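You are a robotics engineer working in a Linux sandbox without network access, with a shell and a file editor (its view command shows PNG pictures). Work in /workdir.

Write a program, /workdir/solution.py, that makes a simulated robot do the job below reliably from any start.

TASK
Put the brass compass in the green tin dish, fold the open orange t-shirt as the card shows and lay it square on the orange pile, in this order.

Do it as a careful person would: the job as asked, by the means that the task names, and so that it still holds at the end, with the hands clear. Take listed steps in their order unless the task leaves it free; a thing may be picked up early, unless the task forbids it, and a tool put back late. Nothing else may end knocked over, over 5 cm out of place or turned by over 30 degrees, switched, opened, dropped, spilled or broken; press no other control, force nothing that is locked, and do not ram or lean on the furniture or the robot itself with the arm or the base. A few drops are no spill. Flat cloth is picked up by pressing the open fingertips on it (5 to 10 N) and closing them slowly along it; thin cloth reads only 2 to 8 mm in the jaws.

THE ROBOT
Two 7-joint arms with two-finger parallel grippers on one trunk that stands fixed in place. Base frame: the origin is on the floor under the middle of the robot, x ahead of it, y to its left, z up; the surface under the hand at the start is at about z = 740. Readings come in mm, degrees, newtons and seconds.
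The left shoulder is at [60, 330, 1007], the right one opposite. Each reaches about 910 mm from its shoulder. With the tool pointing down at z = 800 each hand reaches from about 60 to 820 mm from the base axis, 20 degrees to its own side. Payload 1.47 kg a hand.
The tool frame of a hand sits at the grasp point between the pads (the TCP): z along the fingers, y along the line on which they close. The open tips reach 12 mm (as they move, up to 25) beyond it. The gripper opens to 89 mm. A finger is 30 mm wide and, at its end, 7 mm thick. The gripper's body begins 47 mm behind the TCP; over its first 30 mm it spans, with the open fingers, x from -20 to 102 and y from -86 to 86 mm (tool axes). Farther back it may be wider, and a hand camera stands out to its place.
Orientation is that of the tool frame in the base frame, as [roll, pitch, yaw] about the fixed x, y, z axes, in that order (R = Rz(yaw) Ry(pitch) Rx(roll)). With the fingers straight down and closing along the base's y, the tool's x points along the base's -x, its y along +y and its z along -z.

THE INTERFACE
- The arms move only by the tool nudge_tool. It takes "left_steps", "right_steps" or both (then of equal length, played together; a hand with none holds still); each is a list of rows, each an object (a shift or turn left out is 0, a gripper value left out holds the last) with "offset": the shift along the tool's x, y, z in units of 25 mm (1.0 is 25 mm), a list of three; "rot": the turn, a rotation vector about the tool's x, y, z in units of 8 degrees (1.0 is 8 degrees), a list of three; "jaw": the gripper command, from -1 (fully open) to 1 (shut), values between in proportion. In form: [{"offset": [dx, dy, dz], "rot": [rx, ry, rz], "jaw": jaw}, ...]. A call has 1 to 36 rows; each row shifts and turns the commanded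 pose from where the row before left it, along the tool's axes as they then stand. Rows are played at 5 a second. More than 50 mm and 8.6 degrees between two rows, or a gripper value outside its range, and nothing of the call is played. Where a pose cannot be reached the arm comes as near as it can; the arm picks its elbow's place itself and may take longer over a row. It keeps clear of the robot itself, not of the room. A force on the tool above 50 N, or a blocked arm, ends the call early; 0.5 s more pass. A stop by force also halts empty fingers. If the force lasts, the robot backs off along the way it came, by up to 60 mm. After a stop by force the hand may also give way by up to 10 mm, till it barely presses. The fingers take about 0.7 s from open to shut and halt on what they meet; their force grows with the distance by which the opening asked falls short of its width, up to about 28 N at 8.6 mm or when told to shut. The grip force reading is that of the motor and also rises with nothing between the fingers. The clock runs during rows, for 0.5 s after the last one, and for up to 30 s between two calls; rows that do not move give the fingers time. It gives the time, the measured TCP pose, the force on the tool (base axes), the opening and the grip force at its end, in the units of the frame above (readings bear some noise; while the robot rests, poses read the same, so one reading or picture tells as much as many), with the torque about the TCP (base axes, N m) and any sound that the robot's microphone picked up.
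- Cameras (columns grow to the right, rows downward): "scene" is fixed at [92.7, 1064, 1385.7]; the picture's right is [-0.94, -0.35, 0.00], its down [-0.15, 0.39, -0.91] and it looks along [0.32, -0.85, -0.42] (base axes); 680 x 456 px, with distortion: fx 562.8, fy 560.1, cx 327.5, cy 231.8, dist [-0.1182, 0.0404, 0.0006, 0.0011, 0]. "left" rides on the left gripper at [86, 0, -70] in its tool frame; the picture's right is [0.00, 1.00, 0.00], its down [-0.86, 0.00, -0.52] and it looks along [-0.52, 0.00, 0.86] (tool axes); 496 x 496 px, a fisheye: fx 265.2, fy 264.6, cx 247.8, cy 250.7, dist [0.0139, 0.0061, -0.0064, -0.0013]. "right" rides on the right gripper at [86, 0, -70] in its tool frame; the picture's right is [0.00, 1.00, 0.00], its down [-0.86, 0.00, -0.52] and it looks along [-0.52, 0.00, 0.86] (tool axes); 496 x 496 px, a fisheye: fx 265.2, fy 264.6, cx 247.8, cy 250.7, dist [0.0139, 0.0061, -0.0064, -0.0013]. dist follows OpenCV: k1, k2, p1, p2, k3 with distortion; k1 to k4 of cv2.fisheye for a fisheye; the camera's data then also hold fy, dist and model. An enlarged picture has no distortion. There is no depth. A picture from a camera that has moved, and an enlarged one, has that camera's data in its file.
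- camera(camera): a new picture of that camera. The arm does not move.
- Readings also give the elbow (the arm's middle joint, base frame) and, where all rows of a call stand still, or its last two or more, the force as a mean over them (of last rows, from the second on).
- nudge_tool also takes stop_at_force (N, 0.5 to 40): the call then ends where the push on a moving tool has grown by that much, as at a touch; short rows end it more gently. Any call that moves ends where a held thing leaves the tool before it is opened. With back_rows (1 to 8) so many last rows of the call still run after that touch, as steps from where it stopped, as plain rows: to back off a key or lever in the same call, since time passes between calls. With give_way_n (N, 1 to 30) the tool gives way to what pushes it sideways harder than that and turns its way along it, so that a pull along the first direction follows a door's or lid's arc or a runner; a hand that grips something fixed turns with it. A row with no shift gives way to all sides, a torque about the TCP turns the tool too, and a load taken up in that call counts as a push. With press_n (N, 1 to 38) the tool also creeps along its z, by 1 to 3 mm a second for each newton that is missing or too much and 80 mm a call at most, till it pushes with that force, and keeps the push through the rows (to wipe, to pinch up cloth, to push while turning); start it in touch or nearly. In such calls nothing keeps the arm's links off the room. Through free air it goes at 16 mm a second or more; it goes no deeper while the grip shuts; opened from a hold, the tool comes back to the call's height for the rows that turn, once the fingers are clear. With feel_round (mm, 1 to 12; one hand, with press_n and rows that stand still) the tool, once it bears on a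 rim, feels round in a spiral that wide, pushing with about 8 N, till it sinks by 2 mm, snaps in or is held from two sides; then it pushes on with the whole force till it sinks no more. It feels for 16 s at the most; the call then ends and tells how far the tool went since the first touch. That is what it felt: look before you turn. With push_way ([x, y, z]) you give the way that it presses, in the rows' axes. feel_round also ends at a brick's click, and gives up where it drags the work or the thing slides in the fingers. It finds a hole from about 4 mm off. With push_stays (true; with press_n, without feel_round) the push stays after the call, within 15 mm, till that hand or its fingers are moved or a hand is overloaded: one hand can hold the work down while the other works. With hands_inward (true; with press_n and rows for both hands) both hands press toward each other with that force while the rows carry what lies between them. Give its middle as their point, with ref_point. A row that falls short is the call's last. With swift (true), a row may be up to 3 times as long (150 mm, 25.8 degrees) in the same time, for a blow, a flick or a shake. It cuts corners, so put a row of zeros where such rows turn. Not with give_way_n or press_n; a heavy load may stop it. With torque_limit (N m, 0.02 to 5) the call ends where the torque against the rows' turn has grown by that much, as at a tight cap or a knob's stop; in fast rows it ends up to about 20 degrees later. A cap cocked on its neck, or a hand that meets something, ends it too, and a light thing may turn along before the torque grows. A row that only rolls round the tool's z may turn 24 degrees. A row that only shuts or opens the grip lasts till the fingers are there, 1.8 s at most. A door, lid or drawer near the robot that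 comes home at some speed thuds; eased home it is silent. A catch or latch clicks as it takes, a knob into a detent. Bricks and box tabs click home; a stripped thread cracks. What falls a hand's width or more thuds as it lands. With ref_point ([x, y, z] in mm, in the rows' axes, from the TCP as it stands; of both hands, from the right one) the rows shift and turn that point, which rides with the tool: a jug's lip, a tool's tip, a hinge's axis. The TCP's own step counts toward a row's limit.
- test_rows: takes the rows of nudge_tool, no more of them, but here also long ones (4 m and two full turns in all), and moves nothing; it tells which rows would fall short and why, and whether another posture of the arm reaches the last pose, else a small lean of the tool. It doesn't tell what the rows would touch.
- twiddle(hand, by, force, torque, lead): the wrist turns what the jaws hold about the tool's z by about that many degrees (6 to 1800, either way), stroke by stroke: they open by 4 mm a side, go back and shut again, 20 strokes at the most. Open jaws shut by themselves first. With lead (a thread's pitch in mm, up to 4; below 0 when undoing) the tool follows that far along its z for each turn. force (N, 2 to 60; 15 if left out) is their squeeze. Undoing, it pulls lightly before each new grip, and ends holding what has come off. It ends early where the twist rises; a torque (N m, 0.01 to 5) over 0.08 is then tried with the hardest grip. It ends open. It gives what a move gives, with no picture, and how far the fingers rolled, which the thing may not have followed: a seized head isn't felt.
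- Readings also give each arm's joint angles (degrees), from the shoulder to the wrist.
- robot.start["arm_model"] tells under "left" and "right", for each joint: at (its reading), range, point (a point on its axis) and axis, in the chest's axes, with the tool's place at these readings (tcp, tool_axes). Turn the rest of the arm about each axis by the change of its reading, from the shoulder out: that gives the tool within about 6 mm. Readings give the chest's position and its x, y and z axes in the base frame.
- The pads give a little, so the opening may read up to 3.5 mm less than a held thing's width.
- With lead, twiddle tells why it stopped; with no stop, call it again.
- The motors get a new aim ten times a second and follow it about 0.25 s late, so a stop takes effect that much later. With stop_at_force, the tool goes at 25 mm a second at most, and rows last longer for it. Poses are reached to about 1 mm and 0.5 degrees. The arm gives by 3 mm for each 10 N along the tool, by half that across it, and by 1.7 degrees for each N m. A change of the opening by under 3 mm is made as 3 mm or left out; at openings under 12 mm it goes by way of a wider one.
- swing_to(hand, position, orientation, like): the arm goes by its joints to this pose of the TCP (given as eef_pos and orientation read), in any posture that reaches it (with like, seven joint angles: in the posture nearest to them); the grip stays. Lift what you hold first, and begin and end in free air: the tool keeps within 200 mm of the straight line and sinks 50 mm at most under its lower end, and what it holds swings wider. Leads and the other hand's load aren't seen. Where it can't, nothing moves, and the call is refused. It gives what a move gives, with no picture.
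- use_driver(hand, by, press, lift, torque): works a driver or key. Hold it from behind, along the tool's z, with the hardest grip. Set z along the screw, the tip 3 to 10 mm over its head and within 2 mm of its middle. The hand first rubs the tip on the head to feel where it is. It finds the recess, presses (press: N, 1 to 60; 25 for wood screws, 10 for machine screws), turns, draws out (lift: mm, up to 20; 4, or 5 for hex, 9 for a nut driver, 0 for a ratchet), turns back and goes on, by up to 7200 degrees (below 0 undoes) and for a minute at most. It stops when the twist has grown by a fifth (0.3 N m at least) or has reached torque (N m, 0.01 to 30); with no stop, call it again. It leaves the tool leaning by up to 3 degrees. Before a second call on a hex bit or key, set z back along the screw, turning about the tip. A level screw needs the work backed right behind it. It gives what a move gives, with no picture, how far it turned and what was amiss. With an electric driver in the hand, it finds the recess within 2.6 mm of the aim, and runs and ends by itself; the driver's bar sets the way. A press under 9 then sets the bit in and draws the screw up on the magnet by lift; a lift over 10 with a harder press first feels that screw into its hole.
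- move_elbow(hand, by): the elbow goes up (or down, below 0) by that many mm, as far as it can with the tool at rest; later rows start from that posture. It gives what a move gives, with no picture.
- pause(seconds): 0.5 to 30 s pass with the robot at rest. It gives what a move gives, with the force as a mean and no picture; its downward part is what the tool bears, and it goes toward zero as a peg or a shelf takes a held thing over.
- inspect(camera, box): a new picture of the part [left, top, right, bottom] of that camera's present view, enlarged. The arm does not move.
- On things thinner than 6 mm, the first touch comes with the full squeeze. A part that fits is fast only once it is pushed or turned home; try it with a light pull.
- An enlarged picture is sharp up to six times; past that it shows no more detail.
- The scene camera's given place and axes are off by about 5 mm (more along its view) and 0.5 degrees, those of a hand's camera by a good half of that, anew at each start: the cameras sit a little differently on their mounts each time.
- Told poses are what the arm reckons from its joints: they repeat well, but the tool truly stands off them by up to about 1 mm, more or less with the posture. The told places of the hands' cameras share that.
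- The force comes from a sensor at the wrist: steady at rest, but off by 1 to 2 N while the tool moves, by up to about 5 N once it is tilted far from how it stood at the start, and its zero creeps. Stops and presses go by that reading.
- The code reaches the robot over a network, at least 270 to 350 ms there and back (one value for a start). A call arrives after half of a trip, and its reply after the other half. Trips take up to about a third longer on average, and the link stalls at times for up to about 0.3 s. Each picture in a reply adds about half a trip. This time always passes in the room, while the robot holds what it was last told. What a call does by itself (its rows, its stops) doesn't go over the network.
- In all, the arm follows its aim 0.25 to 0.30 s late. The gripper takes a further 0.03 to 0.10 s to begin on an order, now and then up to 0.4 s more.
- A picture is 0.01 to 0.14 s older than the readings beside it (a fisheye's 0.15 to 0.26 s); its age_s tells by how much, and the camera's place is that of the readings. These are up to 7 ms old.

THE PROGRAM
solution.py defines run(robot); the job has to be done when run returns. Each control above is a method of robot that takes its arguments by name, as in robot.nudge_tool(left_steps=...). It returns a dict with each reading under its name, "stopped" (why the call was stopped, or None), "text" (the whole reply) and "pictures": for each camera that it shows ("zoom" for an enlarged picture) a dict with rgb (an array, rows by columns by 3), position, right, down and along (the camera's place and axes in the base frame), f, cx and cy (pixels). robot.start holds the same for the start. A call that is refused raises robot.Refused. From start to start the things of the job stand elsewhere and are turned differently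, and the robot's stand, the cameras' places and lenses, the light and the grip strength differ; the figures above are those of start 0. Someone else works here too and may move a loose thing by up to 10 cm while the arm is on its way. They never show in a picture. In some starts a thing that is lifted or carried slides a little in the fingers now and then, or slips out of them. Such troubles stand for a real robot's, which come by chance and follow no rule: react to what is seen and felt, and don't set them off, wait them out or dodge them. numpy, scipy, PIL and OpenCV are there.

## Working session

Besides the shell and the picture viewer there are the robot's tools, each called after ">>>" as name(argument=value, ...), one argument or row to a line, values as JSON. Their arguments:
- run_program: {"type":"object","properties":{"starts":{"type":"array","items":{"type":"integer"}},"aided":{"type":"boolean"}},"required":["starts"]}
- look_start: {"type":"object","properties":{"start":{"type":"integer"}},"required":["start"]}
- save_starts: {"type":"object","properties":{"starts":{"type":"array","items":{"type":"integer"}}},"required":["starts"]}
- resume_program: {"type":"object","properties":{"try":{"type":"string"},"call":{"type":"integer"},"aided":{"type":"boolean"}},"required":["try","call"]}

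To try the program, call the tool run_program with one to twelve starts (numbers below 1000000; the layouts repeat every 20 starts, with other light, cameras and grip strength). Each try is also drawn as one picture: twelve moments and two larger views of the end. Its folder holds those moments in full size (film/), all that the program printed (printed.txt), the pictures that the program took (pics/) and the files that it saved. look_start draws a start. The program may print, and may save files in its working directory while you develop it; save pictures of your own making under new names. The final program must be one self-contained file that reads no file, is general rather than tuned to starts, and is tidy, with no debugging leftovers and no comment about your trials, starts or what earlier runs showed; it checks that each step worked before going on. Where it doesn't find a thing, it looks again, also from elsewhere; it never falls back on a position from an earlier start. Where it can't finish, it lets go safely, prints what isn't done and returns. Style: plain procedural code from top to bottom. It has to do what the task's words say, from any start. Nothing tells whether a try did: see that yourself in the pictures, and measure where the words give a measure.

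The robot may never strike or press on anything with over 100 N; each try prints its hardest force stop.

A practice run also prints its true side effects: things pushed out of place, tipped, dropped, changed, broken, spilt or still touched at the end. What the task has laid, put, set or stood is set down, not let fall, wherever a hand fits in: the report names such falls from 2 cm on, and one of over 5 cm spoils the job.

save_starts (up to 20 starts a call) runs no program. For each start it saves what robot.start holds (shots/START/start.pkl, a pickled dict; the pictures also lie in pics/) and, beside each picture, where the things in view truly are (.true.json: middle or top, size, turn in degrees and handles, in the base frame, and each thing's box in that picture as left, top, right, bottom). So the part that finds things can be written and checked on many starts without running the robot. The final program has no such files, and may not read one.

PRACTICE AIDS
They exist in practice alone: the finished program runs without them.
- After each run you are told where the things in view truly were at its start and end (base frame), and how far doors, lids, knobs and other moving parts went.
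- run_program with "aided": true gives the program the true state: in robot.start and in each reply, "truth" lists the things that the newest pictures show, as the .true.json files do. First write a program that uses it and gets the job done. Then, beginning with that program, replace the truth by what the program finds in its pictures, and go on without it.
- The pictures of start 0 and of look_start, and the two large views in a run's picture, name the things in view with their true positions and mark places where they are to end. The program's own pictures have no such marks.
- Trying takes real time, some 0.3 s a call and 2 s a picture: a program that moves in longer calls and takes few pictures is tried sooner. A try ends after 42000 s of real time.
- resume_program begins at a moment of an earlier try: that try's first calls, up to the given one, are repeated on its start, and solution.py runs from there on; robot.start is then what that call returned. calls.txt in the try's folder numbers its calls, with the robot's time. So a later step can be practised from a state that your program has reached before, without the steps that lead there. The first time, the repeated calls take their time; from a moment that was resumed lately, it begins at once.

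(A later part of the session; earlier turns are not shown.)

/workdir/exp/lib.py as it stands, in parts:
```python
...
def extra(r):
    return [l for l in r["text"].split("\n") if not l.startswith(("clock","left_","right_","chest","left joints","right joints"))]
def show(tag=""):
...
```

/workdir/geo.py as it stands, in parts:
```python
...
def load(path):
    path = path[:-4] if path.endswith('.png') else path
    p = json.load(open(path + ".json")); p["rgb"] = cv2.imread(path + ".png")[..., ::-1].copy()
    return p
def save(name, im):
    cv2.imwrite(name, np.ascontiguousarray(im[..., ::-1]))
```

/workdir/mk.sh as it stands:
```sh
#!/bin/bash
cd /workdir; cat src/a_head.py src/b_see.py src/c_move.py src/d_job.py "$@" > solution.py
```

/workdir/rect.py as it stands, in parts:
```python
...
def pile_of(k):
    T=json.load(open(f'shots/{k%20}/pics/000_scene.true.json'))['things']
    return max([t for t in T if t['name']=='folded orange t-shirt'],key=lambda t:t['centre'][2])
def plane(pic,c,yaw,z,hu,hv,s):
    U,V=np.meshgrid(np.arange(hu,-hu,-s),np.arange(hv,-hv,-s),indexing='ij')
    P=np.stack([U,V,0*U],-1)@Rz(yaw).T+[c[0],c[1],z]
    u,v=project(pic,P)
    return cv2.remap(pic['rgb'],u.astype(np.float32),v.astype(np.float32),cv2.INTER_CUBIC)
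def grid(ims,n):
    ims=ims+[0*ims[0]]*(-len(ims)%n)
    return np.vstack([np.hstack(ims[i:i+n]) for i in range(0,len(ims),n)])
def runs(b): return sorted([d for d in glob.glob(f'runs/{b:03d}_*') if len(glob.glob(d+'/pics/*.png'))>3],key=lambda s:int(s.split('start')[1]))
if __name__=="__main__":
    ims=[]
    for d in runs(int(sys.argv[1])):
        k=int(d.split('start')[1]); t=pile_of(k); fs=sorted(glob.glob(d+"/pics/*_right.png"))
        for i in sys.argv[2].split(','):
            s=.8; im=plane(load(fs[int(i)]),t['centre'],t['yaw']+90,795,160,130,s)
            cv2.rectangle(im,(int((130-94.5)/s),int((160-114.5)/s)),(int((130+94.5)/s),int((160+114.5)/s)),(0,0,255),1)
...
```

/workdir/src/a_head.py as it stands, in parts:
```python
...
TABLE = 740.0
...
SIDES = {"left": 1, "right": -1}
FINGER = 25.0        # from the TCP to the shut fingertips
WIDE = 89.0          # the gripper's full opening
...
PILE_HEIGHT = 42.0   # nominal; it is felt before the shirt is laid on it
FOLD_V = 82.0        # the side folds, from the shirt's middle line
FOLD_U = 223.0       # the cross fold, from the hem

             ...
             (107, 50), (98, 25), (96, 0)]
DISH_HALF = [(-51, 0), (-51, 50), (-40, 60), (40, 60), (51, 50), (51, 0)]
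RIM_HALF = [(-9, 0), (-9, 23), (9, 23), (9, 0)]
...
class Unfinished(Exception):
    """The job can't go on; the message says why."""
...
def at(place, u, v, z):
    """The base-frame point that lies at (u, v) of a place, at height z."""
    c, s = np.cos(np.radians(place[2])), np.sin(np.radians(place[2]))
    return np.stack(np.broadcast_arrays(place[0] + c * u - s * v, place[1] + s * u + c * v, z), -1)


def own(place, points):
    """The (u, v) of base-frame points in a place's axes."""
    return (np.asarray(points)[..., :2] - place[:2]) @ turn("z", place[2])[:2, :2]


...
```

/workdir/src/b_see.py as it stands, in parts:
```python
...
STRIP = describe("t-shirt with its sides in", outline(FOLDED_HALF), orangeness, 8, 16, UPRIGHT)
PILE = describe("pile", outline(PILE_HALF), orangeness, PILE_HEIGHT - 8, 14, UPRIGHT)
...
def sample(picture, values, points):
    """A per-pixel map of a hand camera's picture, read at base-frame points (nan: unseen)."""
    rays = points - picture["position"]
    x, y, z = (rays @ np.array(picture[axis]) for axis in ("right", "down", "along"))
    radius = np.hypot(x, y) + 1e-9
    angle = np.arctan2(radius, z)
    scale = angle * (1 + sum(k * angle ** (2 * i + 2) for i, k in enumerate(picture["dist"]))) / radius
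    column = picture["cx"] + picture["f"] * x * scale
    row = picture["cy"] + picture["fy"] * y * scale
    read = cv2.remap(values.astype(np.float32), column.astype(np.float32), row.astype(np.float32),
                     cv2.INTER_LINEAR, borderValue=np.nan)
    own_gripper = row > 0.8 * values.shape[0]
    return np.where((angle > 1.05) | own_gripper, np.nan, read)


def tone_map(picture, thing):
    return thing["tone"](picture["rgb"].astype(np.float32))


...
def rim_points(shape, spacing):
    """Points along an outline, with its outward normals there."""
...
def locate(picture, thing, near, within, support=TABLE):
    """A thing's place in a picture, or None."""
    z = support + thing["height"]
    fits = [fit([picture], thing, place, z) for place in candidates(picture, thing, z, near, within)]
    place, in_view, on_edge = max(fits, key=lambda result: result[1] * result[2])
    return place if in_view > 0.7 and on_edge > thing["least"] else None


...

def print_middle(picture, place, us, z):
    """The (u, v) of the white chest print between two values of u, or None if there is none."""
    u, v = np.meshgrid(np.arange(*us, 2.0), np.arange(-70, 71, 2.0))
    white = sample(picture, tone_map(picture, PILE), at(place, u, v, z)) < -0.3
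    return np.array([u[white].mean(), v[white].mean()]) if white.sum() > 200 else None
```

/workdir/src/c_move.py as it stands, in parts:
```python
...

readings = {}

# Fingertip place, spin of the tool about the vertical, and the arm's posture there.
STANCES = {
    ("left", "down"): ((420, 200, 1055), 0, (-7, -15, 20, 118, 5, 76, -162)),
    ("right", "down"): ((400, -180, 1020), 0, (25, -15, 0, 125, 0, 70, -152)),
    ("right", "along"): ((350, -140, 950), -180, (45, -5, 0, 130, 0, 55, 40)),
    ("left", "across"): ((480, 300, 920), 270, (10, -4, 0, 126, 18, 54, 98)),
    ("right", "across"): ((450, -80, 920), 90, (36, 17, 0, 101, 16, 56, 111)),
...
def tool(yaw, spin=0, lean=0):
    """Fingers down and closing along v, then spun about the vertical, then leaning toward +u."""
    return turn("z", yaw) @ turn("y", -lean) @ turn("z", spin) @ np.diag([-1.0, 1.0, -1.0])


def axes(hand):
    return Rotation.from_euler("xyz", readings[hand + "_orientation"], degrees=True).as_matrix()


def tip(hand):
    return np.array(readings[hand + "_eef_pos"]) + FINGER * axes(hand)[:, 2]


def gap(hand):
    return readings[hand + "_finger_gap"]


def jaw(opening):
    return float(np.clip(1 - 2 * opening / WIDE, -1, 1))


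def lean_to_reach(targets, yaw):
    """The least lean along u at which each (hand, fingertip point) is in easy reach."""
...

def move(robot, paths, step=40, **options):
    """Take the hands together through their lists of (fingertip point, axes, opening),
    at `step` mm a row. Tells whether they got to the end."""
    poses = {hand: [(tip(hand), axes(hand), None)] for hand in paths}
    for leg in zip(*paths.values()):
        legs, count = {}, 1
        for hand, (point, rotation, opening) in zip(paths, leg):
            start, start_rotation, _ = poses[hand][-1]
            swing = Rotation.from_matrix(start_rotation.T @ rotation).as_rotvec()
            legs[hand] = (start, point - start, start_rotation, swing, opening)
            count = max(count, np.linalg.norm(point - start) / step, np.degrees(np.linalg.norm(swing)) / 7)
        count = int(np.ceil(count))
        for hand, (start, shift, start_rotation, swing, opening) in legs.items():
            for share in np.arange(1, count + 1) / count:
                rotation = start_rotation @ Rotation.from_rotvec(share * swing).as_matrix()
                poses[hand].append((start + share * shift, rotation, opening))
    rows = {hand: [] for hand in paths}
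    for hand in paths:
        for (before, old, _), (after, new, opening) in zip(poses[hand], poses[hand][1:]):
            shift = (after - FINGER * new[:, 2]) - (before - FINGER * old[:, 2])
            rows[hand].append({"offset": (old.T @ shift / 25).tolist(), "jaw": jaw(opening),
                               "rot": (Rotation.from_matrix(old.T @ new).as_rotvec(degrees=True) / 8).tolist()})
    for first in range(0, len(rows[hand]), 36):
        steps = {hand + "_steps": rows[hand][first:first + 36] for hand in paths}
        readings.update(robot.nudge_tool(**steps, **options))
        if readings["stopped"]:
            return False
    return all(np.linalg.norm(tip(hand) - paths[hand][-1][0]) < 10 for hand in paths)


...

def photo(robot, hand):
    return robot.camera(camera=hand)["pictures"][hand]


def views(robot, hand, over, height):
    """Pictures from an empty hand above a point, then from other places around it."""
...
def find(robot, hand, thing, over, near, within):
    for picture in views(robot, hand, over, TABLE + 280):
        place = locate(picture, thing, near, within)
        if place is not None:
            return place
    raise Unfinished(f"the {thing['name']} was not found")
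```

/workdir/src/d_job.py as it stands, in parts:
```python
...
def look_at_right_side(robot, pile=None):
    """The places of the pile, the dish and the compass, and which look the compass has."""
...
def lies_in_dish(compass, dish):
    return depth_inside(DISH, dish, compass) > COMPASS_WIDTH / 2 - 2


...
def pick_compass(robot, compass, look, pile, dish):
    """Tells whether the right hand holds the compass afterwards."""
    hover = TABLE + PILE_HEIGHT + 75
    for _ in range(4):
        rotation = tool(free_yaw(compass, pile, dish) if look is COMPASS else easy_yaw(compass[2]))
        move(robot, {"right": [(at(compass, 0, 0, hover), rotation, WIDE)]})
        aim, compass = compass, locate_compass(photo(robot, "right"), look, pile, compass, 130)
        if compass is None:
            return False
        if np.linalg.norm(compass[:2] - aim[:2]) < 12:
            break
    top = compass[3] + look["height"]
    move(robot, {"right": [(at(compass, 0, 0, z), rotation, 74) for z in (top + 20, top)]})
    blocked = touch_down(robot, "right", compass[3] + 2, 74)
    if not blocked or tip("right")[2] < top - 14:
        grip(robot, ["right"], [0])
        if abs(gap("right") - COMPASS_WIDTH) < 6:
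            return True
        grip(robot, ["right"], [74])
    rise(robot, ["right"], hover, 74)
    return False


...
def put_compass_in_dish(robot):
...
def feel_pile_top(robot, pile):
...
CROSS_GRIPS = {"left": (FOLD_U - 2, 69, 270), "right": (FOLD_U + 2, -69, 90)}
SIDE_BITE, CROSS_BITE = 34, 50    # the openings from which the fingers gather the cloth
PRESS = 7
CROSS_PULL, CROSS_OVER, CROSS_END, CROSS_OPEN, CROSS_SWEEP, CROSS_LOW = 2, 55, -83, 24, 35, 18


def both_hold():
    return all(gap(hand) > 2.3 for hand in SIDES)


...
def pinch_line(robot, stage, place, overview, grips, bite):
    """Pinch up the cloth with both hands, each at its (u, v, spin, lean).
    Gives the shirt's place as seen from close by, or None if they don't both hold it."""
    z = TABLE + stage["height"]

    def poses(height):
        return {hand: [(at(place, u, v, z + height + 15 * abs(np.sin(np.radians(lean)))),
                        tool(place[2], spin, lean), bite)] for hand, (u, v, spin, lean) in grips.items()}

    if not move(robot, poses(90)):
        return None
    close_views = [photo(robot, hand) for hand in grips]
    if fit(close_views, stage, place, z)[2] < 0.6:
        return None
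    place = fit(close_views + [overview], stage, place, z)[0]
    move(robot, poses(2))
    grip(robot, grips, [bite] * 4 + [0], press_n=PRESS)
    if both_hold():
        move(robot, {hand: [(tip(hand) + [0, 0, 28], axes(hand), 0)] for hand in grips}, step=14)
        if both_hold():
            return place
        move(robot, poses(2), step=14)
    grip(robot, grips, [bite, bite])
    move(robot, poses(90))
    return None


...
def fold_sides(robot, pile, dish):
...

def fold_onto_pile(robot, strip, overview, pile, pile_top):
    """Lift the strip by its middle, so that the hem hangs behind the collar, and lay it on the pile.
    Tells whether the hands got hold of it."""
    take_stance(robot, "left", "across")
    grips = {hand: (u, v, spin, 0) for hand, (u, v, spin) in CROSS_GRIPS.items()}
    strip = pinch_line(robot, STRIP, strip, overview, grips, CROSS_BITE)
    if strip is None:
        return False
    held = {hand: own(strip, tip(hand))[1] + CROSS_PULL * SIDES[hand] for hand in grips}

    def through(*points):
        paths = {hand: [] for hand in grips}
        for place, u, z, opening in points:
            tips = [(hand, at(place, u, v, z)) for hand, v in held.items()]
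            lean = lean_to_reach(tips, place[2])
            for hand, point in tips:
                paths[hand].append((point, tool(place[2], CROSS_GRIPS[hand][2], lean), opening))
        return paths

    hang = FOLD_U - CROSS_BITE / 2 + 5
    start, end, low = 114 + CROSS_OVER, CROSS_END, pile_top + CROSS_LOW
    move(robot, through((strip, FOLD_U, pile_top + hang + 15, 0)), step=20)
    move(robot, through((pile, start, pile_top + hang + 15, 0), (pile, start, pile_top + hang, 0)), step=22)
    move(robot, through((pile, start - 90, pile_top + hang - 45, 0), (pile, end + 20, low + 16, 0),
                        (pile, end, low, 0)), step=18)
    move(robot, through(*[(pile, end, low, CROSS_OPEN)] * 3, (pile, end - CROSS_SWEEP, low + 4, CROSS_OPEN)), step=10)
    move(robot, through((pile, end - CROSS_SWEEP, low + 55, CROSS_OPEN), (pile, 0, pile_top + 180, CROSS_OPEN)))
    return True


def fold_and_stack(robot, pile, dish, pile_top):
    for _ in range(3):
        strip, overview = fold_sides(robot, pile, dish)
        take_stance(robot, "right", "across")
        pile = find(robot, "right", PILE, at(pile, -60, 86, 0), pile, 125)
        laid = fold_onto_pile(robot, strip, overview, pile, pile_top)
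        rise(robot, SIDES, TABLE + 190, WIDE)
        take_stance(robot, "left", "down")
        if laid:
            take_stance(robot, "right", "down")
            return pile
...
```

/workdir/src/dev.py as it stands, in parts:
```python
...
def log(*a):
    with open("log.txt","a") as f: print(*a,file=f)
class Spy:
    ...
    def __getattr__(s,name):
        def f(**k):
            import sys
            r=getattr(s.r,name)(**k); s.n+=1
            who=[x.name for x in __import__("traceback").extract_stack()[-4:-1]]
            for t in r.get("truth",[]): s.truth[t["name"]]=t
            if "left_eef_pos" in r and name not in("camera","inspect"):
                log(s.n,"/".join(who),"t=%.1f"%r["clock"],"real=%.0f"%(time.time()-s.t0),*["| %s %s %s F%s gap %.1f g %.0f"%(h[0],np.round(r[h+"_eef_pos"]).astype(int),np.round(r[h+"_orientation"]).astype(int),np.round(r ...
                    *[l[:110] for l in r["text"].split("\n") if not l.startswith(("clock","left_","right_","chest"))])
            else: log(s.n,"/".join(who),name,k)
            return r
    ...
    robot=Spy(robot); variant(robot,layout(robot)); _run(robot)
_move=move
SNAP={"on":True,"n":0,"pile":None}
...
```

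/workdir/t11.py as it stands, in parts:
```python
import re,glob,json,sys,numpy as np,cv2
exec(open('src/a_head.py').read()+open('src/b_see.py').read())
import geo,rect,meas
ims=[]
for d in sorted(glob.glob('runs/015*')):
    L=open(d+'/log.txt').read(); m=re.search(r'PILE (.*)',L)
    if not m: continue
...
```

View /workdir/view/a.jpg

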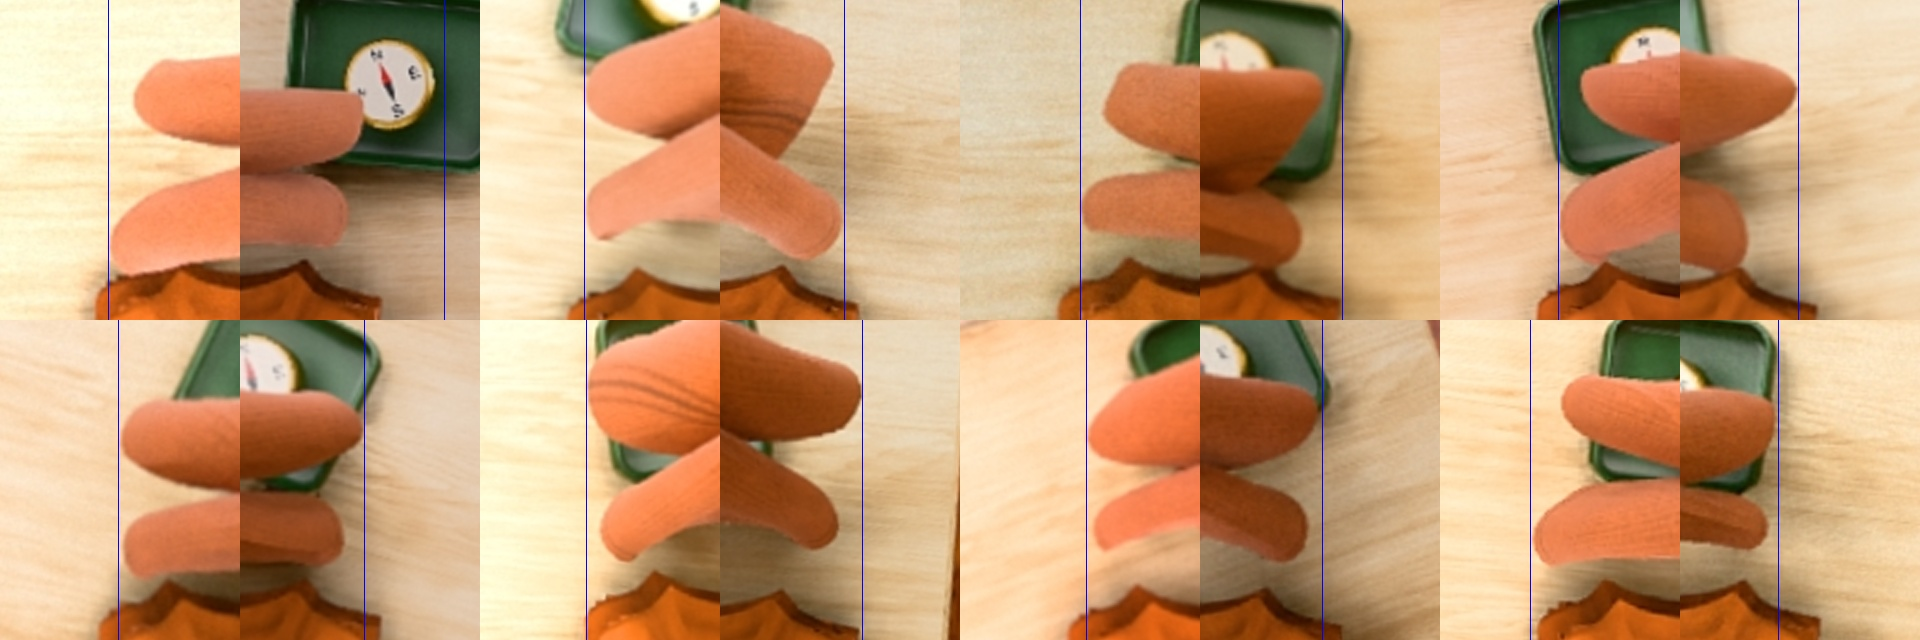

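```bash
cd /workdir; mkdir -p old; cp -r src old/src_015; python - <<'E'
import re
p='src/c_move.py'; s=open(p).read()
a=s.index('def move(robot'); b=s.index('def photo(')
s=s[:a]+'''def play(robot, rows, **options):
    """Play each hand's rows and keep the readings. Tells whether the robot took the call."""
    try:
        readings.update(robot.nudge_tool(**{hand + "_steps": rows[hand] for hand in rows}, **options))
        return True
    except robot.Refused:
        readings.update(robot.pause(seconds=0.5))
        return False


def in_steps(paths, step):
    """The hands' paths, from where they are, cut into equally many short steps."""
    poses = {hand: [(tip(hand), axes(hand), None)] for hand in paths}
    for leg in zip(*paths.values()):
        legs, count = {}, 1
        for hand, (point, rotation, opening) in zip(paths, leg):
            start, start_rotation, _ = poses[hand][-1]
            swing = Rotation.from_matrix(start_rotation.T @ rotation).as_rotvec()
            legs[hand] = (start, point - start, start_rotation, swing, opening)
            count = max(count, np.linalg.norm(point - start) / step, np.degrees(np.linalg.norm(swing)) / 7)
        count = int(np.ceil(count))
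        for hand, (start, shift, start_rotation, swing, opening) in legs.items():
            for share in np.arange(1, count + 1) / count:
                rotation = start_rotation @ Rotation.from_rotvec(share * swing).as_matrix()
                poses[hand].append((start + share * shift, rotation, opening))
    return {hand: poses[hand][1:] for hand in paths}


def rows_through(hand, poses):
    rows, before, old = [], tip(hand), axes(hand)
    for after, new, opening in poses:
        shift = (after - FINGER * new[:, 2]) - (before - FINGER * old[:, 2])
        rows.append({"offset": (old.T @ shift / 25).tolist(), "jaw": jaw(opening),
                     "rot": (Rotation.from_matrix(old.T @ new).as_rotvec(degrees=True) / 8).tolist()})
        before, old = after, new
    return rows


def move(robot, paths, step=40, **options):
    """Take the hands together through their lists of (fingertip point, axes, opening),
    at `step` mm a row. Tells whether they got to the end."""
    poses, lead = in_steps(paths, step), next(iter(paths))
    done = refusals = 0
    while done < len(poses[lead]) and refusals < 3:
        part = {hand: poses[hand][done:done + ROWS_PER_CALL] for hand in paths}
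        if play(robot, {hand: rows_through(hand, part[hand]) for hand in paths}, **options):
            if readings["stopped"]:
                return False
            done += ROWS_PER_CALL
        else:
            refusals += 1
            done += int(np.argmin([np.linalg.norm(point - tip(lead)) for point, _, _ in part[lead]]))
    return all(np.linalg.norm(tip(hand) - paths[hand][-1][0]) < 10 for hand in paths)


def grip(robot, hands, openings, **options):
    """Work the fingers alone, one opening a row. Tells whether the robot took the call."""
    return play(robot, {hand: [{"jaw": jaw(opening)} for opening in openings] for hand in hands}, **options)


def rise(robot, hands, height, opening):
    paths = {hand: [(np.r_[tip(hand)[:2], max(tip(hand)[2], height)], axes(hand), opening)] for hand in hands}
    move(robot, paths)


def touch_down(robot, hands, lowest, opening):
    """Lower the hands gently till they meet something. Tells whether they did."""
    paths = {hand: [(np.r_[tip(hand)[:2], lowest], axes(hand), opening)] for hand in hands}
    move(robot, paths, step=4, stop_at_force=3)
    return bool(readings["stopped"])


def take_stance(robot, hand, name):
    point, spin, posture = STANCES[hand, name]
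    rotation = tool(0, spin)
    readings.update(robot.swing_to(
        hand=hand, position=(np.array(point) - FINGER * rotation[:, 2]).tolist(), like=list(posture),
        orientation=Rotation.from_matrix(rotation).as_euler("xyz", degrees=True).tolist()))
    if np.linalg.norm(tip(hand) - point) > 30:
        raise Unfinished(f"the {hand} arm was held up on its way")


'''+s[b:]
s=s.replace('''readings = {}
''','''readings = {}        # the robot's latest
ROWS_PER_CALL = 13
''')
open(p,'w').write(s)

p='src/d_job.py'; s=open(p).read()
s=s.replace('touch_down(robot, "right",','touch_down(robot, ["right"],')
s=s.replace('''PRESS = 7
CROSS_PULL, CROSS_OVER, CROSS_END, CROSS_OPEN, CROSS_SWEEP, CROSS_LOW = 2, 55, -83, 24, 35, 18
''','''GATHERED = 13                     # the opening down to which they bear on it
PRESS = 6.5                       # N
''')
s=s.replace('''    grip(robot, grips, [bite] * 4 + [0], press_n=PRESS)
    if both_hold():
''','''    if grip(robot, grips, [bite] * 4 + [GATHERED], press_n=PRESS) and grip(robot, grips, [0]) and both_hold():
''')
s=s.replace('return all(gap(hand) > 2.3 for hand in SIDES)','return all(2.3 < gap(hand) < GATHERED - 1 for hand in SIDES)')
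a=s.index('def fold_onto_pile('); 
s=s[:a]+'''def fold_onto_pile(robot, strip, overview, pile, pile_top):
    """Lift the strip by its middle, so that the hem hangs behind the collar, and lay it on the pile.
    Gives the pile's place, or None if the hands got no hold of the strip."""
    take_stance(robot, "left", "across")
    grips = {hand: (u, v, spin, 0) for hand, (u, v, spin) in CROSS_GRIPS.items()}
    strip = pinch_line(robot, STRIP, strip, overview, grips, CROSS_BITE)
    if strip is None:
        return None
    taut = {hand: own(strip, tip(hand))[1] + 2 * SIDES[hand] for hand in grips}

    def carry(place, points, step, opening=0):
        """Take the fold through these (u, height over the pile) of a place."""
        paths = {hand: [] for hand in grips}
        for u, z in points:
            tips = [(hand, at(place, u, v, pile_top + z)) for hand, v in taut.items()]
            lean = lean_to_reach(tips, place[2])
            for hand, point in tips:
                paths[hand].append((point, tool(place[2], CROSS_GRIPS[hand][2], lean), opening))
        if not move(robot, paths, step=step):
            raise Unfinished("the hands were held up with the t-shirt")
        if opening == 0 and not both_hold():
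            raise Unfinished("the t-shirt slipped from the fingers")

    # The hanging ends meet the pile at its collar end, and the fold is drawn on to the other end.
    hang = FOLD_U - CROSS_BITE / 2 + 7
    start, end, low = 169, -83, 18
    carry(strip, [(FOLD_U, hang + 15)], 20)
    for _ in range(3):
        aim = np.r_[at(pile, 0, DRIFT[0], 0)[:2], pile[2] + DRIFT[1]]
        carry(aim, [(start, hang + 15), (start, hang)], 22)
        seen = locate(photo(robot, "right"), PILE, pile, 125)
        if seen is None or np.linalg.norm(seen[:2] - pile[:2]) < 15:
            break
        pile = seen
    carry(aim, [(start - 90, hang - 45), (end + 20, low + 16), (end, low)], 18)
    carry(aim, [(end, low)] * 3 + [(end - 35, low + 4)], 10, opening=24)
    carry(aim, [(end - 35, low + 55), (0, 180)], 40, opening=24)
    return pile


def fold_and_stack(robot, pile, dish, pile_top):
    for _ in range(3):
        strip, overview = fold_sides(robot, pile, dish)
        take_stance(robot, "right", "across")
        pile = find(robot, "right", PILE, at(pile, -60, 86, 0), pile, 125)
        laid_on = fold_onto_pile(robot, strip, overview, pile, pile_top)
        rise(robot, SIDES, TABLE + 190, WIDE)
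        take_stance(robot, "left", "down")
        if laid_on is not None:
            take_stance(robot, "right", "down")
            return laid_on
    raise Unfinished("the t-shirt could not be picked up by its middle")


def check_stack(robot, pile, pile_top):
    """Measure the laid shirt against the pile: its edges, what sticks out, and its print."""
    z = pile_top + 14
    for picture in views(robot, "right", pile, TABLE + 300):
        sides = overhangs(picture, pile, z)
        if min(len(side) for side in sides) < 8:
            continue
        off = max(abs(np.median(side)) for side in sides)
        out = max(np.percentile(side, 90) - np.median(side) for side in sides)
        middle = print_middle(picture, pile, (-110, 20), z)
        if off > 25:
            raise Unfinished(f"an edge of the folded t-shirt is {off:.0f} mm off the pile's")
        if out > 15:
            raise Unfinished(f"part of the folded t-shirt sticks out by {out:.0f} mm")
        if middle is None or np.abs(middle - PILE_PRINT).max() > 25:
            raise Unfinished("the folded t-shirt's front does not lie square on top")
        return
    raise Unfinished("the folded t-shirt's edges were not seen on the pile")


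# ---------------------------------------------------------------- the job

def let_go(robot):
    """Set down whatever the hands hold, and lift them clear."""
    holding = [hand for hand in SIDES if 1 < gap(hand) < 55 and readings[hand + "_gripper_force"] > 2]
    if holding:
        touch_down(robot, holding, TABLE + 5, 0)
        grip(robot, holding, [max(map(gap, holding)) + 15] * 2)
    for hand in SIDES:
        rise(robot, [hand], TABLE + 190, max(gap(hand), 20))


def run(robot):
    readings.update(robot.start)
    compass_job, shirt_job = "put the compass in the dish", "fold the t-shirt and lay it square on the pile"
    left_to_do = [compass_job, shirt_job]
    try:
        pile, dish = put_compass_in_dish(robot)
        left_to_do = [shirt_job]
        pile_top = feel_pile_top(robot, pile)
        pile = fold_and_stack(robot, pile, dish, pile_top)
        check_stack(robot, pile, pile_top)
        left_to_do = [compass_job]
        _, dish, compass, _ = look_at_right_side(robot, pile)
        if not lies_in_dish(compass, dish):
            raise Unfinished("it no longer lies there")
        print("Done: the compass is in the dish and the folded t-shirt lies on the pile.")
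    except (Unfinished, robot.Refused) as trouble:
        print(f"Not done: {'; '.join(left_to_do)} ({trouble}).")
        let_go(robot)
'''
s=s.replace('''PRESS = 6.5                       # N
''','''PRESS = 6.5                       # N
DRIFT = (-1.5, -0.8)              # v and yaw that make up for the upper side flap opening as it hangs
''')
open(p,'w').write(s)

p='src/b_see.py'; s=open(p).read()
s=s.replace('''def print_middle(''','''def overhangs(picture, pile, z):
    """For each of the pile's four sides, how far the cloth reaches beyond it at points along it."""
    points, normals = rim_points(PILE["outline"], 7)
    steps = np.arange(-40, 41)
    lines = points[:, None] + normals[:, None] * steps[:, None]
    tones = sample(picture, tone_map(picture, PILE), at(pile, lines[..., 0], lines[..., 1], z))
    cloth = cv2.erode((tones > 0).astype(np.uint8), np.ones((1, 7), np.uint8))
    reach = np.where(cloth, steps + 3, steps[0]).max(1)
    seen = ~np.isnan(tones[:, steps <= 0]).any(1)
    return [reach[seen & (normals @ way > 0.9)] for way in ((1, 0), (-1, 0), (0, 1), (0, -1))]


def print_middle(''')
open(p,'w').write(s)
p='src/a_head.py'; s=open(p).read()
s=s.replace('FOLD_V = 82.0','FOLD_V = 81.0').replace('FOLD_U = 223.0','FOLD_U = 221.0')
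s=s.replace('''DISH_HALF =''','''PILE_PRINT = (-55, 0)    # the middle of the chest print on a folded shirt
DISH_HALF =''')
open(p,'w').write(s)
E
cat > t10.py <<'E'
import re,glob,json,sys,numpy as np,cv2
exec(open('src/a_head.py').read()+open('src/b_see.py').read())
import geo
ims=[]
for d in sorted(glob.glob('runs/'+sys.argv[1]+'*')):
    L=open(d+'/log.txt').read(); m=re.search(r'PILE (.*)',L)
    if not m: continue
    v=np.array(m[1].split(),float); pile,top=v[:3],v[3]
    p=geo.load(sorted(glob.glob(d+'/pics/*_right.png'))[-1]); p['position']=np.array(p['position'])
    s=d[5:]
    for x in overhangs(p,pile,top+14): s+=' | %2d %3.0f %3.0f'%(len(x),np.median(x),np.percentile(x,90)-np.median(x))
    print(s,np.round(print_middle(p,pile,(-110,20),top+14)))
    u,v=np.meshgrid(np.arange(150,-150,-1.),np.arange(130,-130,-1.),indexing='ij')
    t=sample(p,tone_map(p,PILE),at(pile,u,v,top+14)); im=np.repeat(np.clip((np.nan_to_num(t)+2)*63,0,255).astype(np.uint8)[...,None],3,2); im[np.isnan(t)]=(0,0,255); im[(t<0)&(t>-0.8)]=(255,0,0)
    cv2.putText(im,d[-2:],(5,20),0,.6,(0,255,0),2); ims.append(im)
import rect; geo.save('view/a.jpg',rect.grid(ims,8)[::1])
E
python t10.py '01[345]'
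```

```text
013_start40 | 18   6   6 | 22  26   7 | 24  18   8 | 24  -0  36 [-21.  15.]
013_start41 | 18   4   6 | 22  24   5 | 24  10   6 | 24   8  35 [-46.   6.]
013_start42 | 18  10  11 | 22   2   2 | 24   4  10 | 24   2   4 [-29.   4.]
013_start43 | 18  12  10 | 22   9  34 | 24  10   6 | 24   1   6 [-23.   7.]
013_start44 | 18  -2  12 | 22   7   2 | 24   4   6 | 24   2   4 [-45.   6.]
013_start45 | 18  -7   6 | 22  16  28 | 24   3   7 | 24   8   4 [-56.  -0.]
013_start46 | 18   9   7 | 22  14   3 | 24  12   8 | 24  11  14 [-41.   6.]
013_start47 | 18   1  11 | 22  12  31 | 24   7   3 | 24  -2   2 [-41.  12.]
013_start48 | 18   6   6 | 22  -1   1 | 24  -0   6 | 24   3   1 [-49.   2.]
013_start49 | 18   0   8 | 22  12   1 | 24   4   4 | 24   6   2 [-48.   9.]
013_start50 | 18   5   7 | 22   5   2 | 24   2   5 | 24   2   1 [-20.  12.]
013_start51 | 18   3   6 | 22  18   3 | 24   3   4 | 24  43   0 [-44.   8.]
014_start52 | 18  -7   2 | 22   3  36 | 24  12  14 | 24  -1   1 [-53.   8.]
014_start53 | 18   9   5 | 22   3   3 | 24  -2   4 | 24   9   6 [-57.   2.]
014_start54 | 18  10   3 | 22  24  19 | 24  -4   5 | 24   4   4 [-41.   9.]
014_start55 | 18   7   6 | 22   1   7 | 24   6   4 | 24  -4   2 [-47.   7.]
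014_start56 | 18   4  12 | 22   0   3 | 24  20  10 | 24 -10   2 [-44.  16.]
014_start57 | 18   3   6 | 22  -2  44 | 24   8   5 | 24   0   4 [-47.   4.]
014_start58 | 18  10   6 | 22  -1   2 | 24   2   8 | 24   2   1 [-42.   4.]
014_start59 | 18  16  10 | 22  -1   1 | 24   1   6 | 24   5   1 [-30.   5.]
014_start60 | 18  10   6 | 22  -1   1 | 24   2  10 | 24   1   1 [-45.   7.]
014_start61 | 18   9   5 | 22   1  38 | 24  -0  14 | 24  10   6 [-38.  -1.]
014_start62 | 18  11   5 | 22   2   5 | 24   6   6 | 24   0   3 [-43.   4.]
014_start63 | 18  10   9 | 22  43   0 | 24  -4   8 | 24  10   3 [-34.  -4.]
015_start64 | 18   2   9 | 22   1   4 | 24   9  10 | 24   2   2 [-50.  -6.]
015_start65 | 18   2  11 | 22  22  22 | 24   4   8 | 24   4   3 [-44.   5.]
015_start66 | 18   4   7 | 22   6   5 | 24   4   4 | 24  10  13 [-41.   6.]
015_start68 | 18   4   6 | 22   2   3 | 24   6   6 | 24  -2   2 [-49.   6.]
015_start70 | 18  -2   4 | 22  15   1 | 24   1   6 | 24  11   6 [-52.   2.]
015_start71 | 18   6   4 | 22  12  28 | 24  18  17 | 24  43   0 [-64.  -3.]
015_start73 | 18   3   8 | 22   4   3 | 24   7   9 | 24   2   5 [-58.   6.]
015_start75 | 18   2   4 | 22   6   7 | 24   6   6 | 24  -1   2 [-58.   2.]
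```

View /workdir/view/a.jpg

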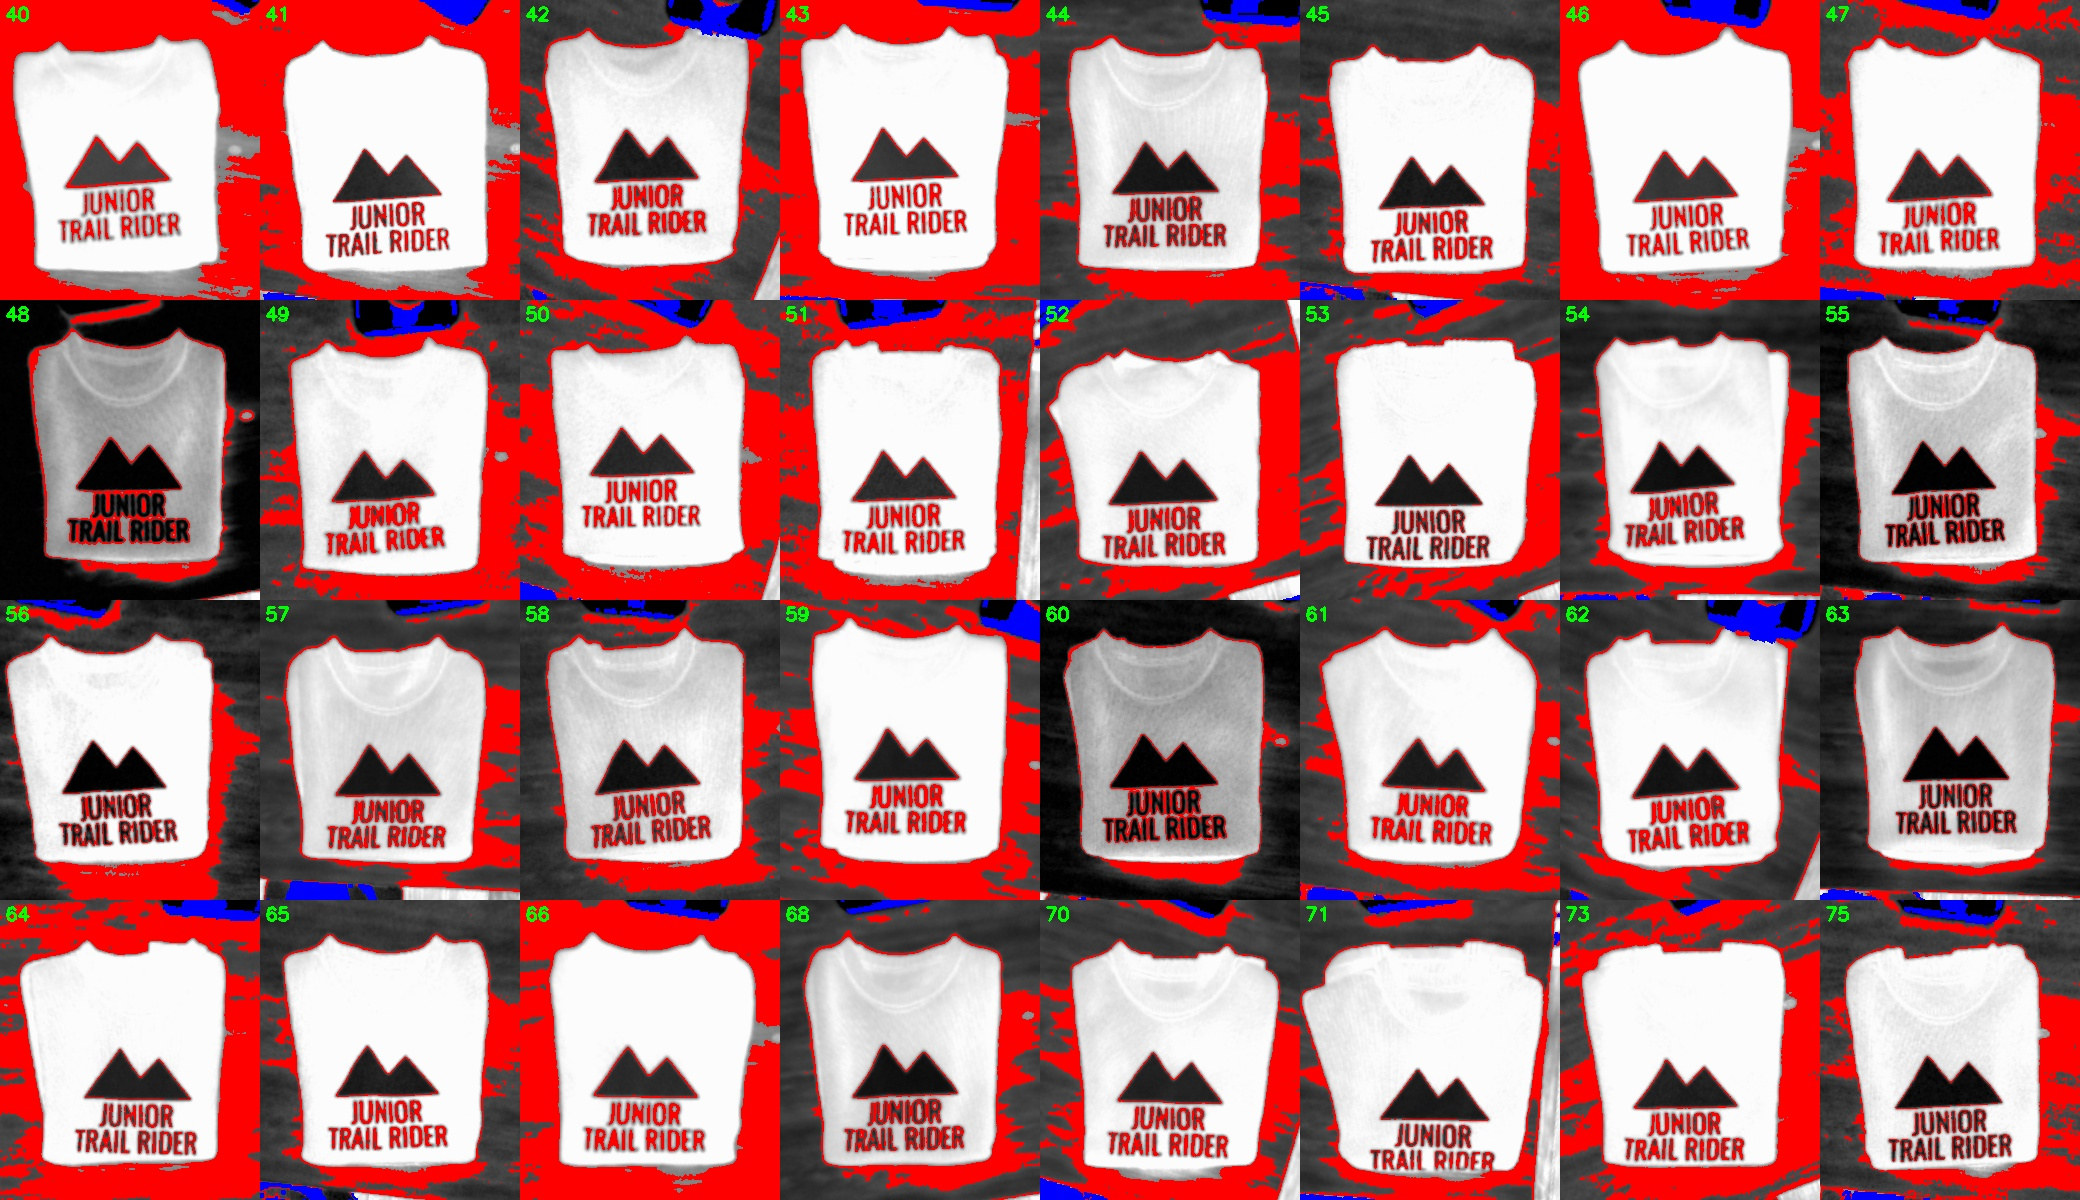

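```bash
cd /workdir; python - <<'E'
p='src/b_see.py'; s=open(p).read()
a=s.index('def overhangs('); b=s.index('def print_middle(')
s=s[:a]+'''def overhangs(picture, pile, z):
    """For each of the pile's four sides, how far the cloth reaches beyond it at points along it."""
    points, normals = rim_points(PILE["outline"], 7)
    lines = points[:, None] + normals[:, None] * np.arange(-40, 40)[:, None]
    tones = sample(picture, tone_map(picture, PILE), at(pile, lines[..., 0], lines[..., 1], z))
    cloth = tones > np.nanmedian(tones[:, :25]) - 0.8
    beyond = np.cumprod(cloth[:, 40:], axis=1).sum(1)
    short = np.cumprod(~cloth[:, 39::-1], axis=1).sum(1)
    seen = ~np.isnan(tones[:, :40]).any(1)
    return [(beyond - short)[seen & (normals @ way > 0.9)] for way in ((1, 0), (-1, 0), (0, 1), (0, -1))]


'''+s[b:]
open(p,'w').write(s)
p='src/a_head.py'; s=open(p).read()
s=s.replace('''PILE_PRINT = (-55, 0)    # the middle of the chest print on a folded shirt
''','')
open(p,'w').write(s)
p='src/d_job.py'; s=open(p).read()
s=s.replace('np.abs(middle - PILE_PRINT).max() > 25','abs(middle[1]) > 25')
open(p,'w').write(s)
E
python t10.py '01[345]'
```

```text
013_start40 | 18   4   6 | 22   8   1 | 24  15   9 | 24  -4   2 [-21.  15.]
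013_start41 | 18   4   5 | 22   8   3 | 24   9   6 | 24   6   1 [-46.   6.]
013_start42 | 18   7  13 | 22   1   1 | 24   3  10 | 24   0   4 [-29.   4.]
013_start43 | 18  12  10 | 22   7   1 | 24   8   6 | 24  -0   6 [-23.   7.]
013_start44 | 18  -2  11 | 22   6   3 | 24   4   6 | 24   2   4 [-45.   6.]
013_start45 | 18  -8   6 | 22   8   4 | 24   2   7 | 24   8   4 [-56.  -0.]
013_start46 | 18   8   3 | 22   7   4 | 24  10   8 | 24   8   2 [-41.   6.]
013_start47 | 18   0  11 | 22   5   3 | 24   5   3 | 24  -4   2 [-41.  12.]
013_start48 | 18   8   5 | 22   1   8 | 24   0   8 | 24   4   2 [-49.   2.]
013_start49 | 18  -2   8 | 22  10   2 | 24   2   4 | 24   2   3 [-48.   9.]
013_start50 | 18   3   6 | 22   2   0 | 24   0   4 | 24   0   2 [-20.  12.]
013_start51 | 18   2   6 | 22  12   0 | 24   2   3 | 24  -3   2 [-44.   8.]
014_start52 | 18  -8   2 | 22   2   2 | 24  10  13 | 24  -2   1 [-53.   8.]
014_start53 | 18   8   5 | 22   3   2 | 24  -3   4 | 24   8   6 [-57.   2.]
014_start54 | 18   8   4 | 22   1   1 | 24  -5   4 | 24   2   4 [-41.   9.]
014_start55 | 18   7   6 | 22   0   2 | 24   6   4 | 24  -5   3 [-47.   7.]
014_start56 | 18   3  13 | 22  -2   2 | 24  20  10 | 24 -10   0 [-44.  16.]
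014_start57 | 18   3   5 | 22  -2   2 | 24   7   5 | 24   0   4 [-47.   4.]
014_start58 | 18  10   6 | 22  -1   2 | 24   2   8 | 24   2   2 [-42.   4.]
014_start59 | 18  15   9 | 22  -2   1 | 24   0   6 | 24   4   2 [-30.   5.]
014_start60 | 18  12   6 | 22   0   2 | 24   3  10 | 24   2   1 [-45.   7.]
014_start61 | 18   8   5 | 22  -1   0 | 24  -2  14 | 24   8   6 [-38.  -1.]
014_start62 | 18  10   6 | 22   2   1 | 24   4   6 | 24  -0   4 [-43.   4.]
014_start63 | 18  10   8 | 22   0   2 | 24  -4   8 | 24  10   3 [-34.  -4.]
015_start64 | 18   1   9 | 22  -1   5 | 24   8  10 | 24   0   2 [-50.  -6.]
015_start65 | 18   1  11 | 22   2   4 | 24   4   8 | 24   3   3 [-44.   5.]
015_start66 | 18   2   6 | 22   2   5 | 24   3   4 | 24   6   6 [-41.   6.]
015_start68 | 18   4   6 | 22   1   4 | 24   6   6 | 24  -3   2 [-49.   6.]
015_start70 | 18  -4   4 | 22   9   3 | 24   0   6 | 24  10   6 [-52.   2.]
015_start71 | 18   6   3 | 22  -3  13 | 24  16  19 | 24  14   6 [-64.  -3.]
015_start73 | 18   2   8 | 22   2   4 | 24   6   9 | 24   0   3 [-58.   6.]
015_start75 | 18   1   4 | 22   4   4 | 24   6   6 | 24  -2   2 [-58.   2.]
```

```bash
cd /workdir; python - <<'E'
s=open('src/dev.py').read()
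s=s[:s.index('_move=move')]
s=s.replace('''            r=getattr(s.r,name)(**k); s.n+=1
            who=[x.name for x in __import__("traceback").extract_stack()[-4:-1]]
''','''            s.n+=1
            try: r=getattr(s.r,name)(**k)
            except s.Refused as e: log(s.n,"REFUSED",name,e,"real=%.0f"%(time.time()-s.t0)); raise
            who=[x.name for x in __import__("traceback").extract_stack()[-5:-1] if x.name!="play"][-3:]
''')
s=s.replace('''if not l.startswith(("clock","left_","right_","chest"))''','''if not l.startswith(("clock","left_","right_","chest","left joints","right joints"))''')
open('src/dev.py','w').write(s)
s=open('meas.py').read()
s=s.replace("f=sorted(glob.glob(d+'/pics/*_right.png'))[idx]","f=end_view(d)")
open('meas.py','w').write(s)
s=open('rect.py').read()
s=s.replace("if __name__","""def end_view(d):
    import re
    L=open(d+'/log.txt').read() if os.path.exists(d+'/log.txt') else None
    fs=sorted(glob.glob(d+'/pics/*.png')); z=[i for i,f in enumerate(fs) if 'zoom' in f]
    if z: return fs[z[-1]+1]
    t=pile_of(int(d.split('start')[1])); R=[f for f in fs if 'right' in f][-3:]
    return min(R,key=lambda f:np.linalg.norm(np.array(load(f)['position'])-[t['centre'][0]-86,t['centre'][1],1135]))
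if __name__""").replace("plane(load(fs[int(i)]),","plane(load(end_view(d)),")
open('rect.py','w').write(s)
s=open('t10.py').read()
s=s.replace("import geo\n","import geo,rect\n").replace("sorted(glob.glob(d+'/pics/*_right.png'))[-1]","rect.end_view(d)")
open('t10.py','w').write(s)
E
./mk.sh src/dev.py; python -c "import ast;ast.parse(open('solution.py').read())"; python -m pyflakes solution.py 2>&1 | head; python meas.py 15 2>/dev/null | head -3
```

```text
python3.13: No module named pyflakes
start  L80  R80   L0   R0 L-80 R-80 Wcol Wfol farL farR farM nrL  nrR  pr_u pr_v  ang  top
  64  106  -93   98  -92   84  -88  198  172   91  104   92 -116 -112  -59   -9 -0.5  815 bite 50 press 6
  65  100 -100   89  -96   82  -92  200  174  102  106   96 -114 -114  -52   -1  1.0  826 bite 50 press 10
```

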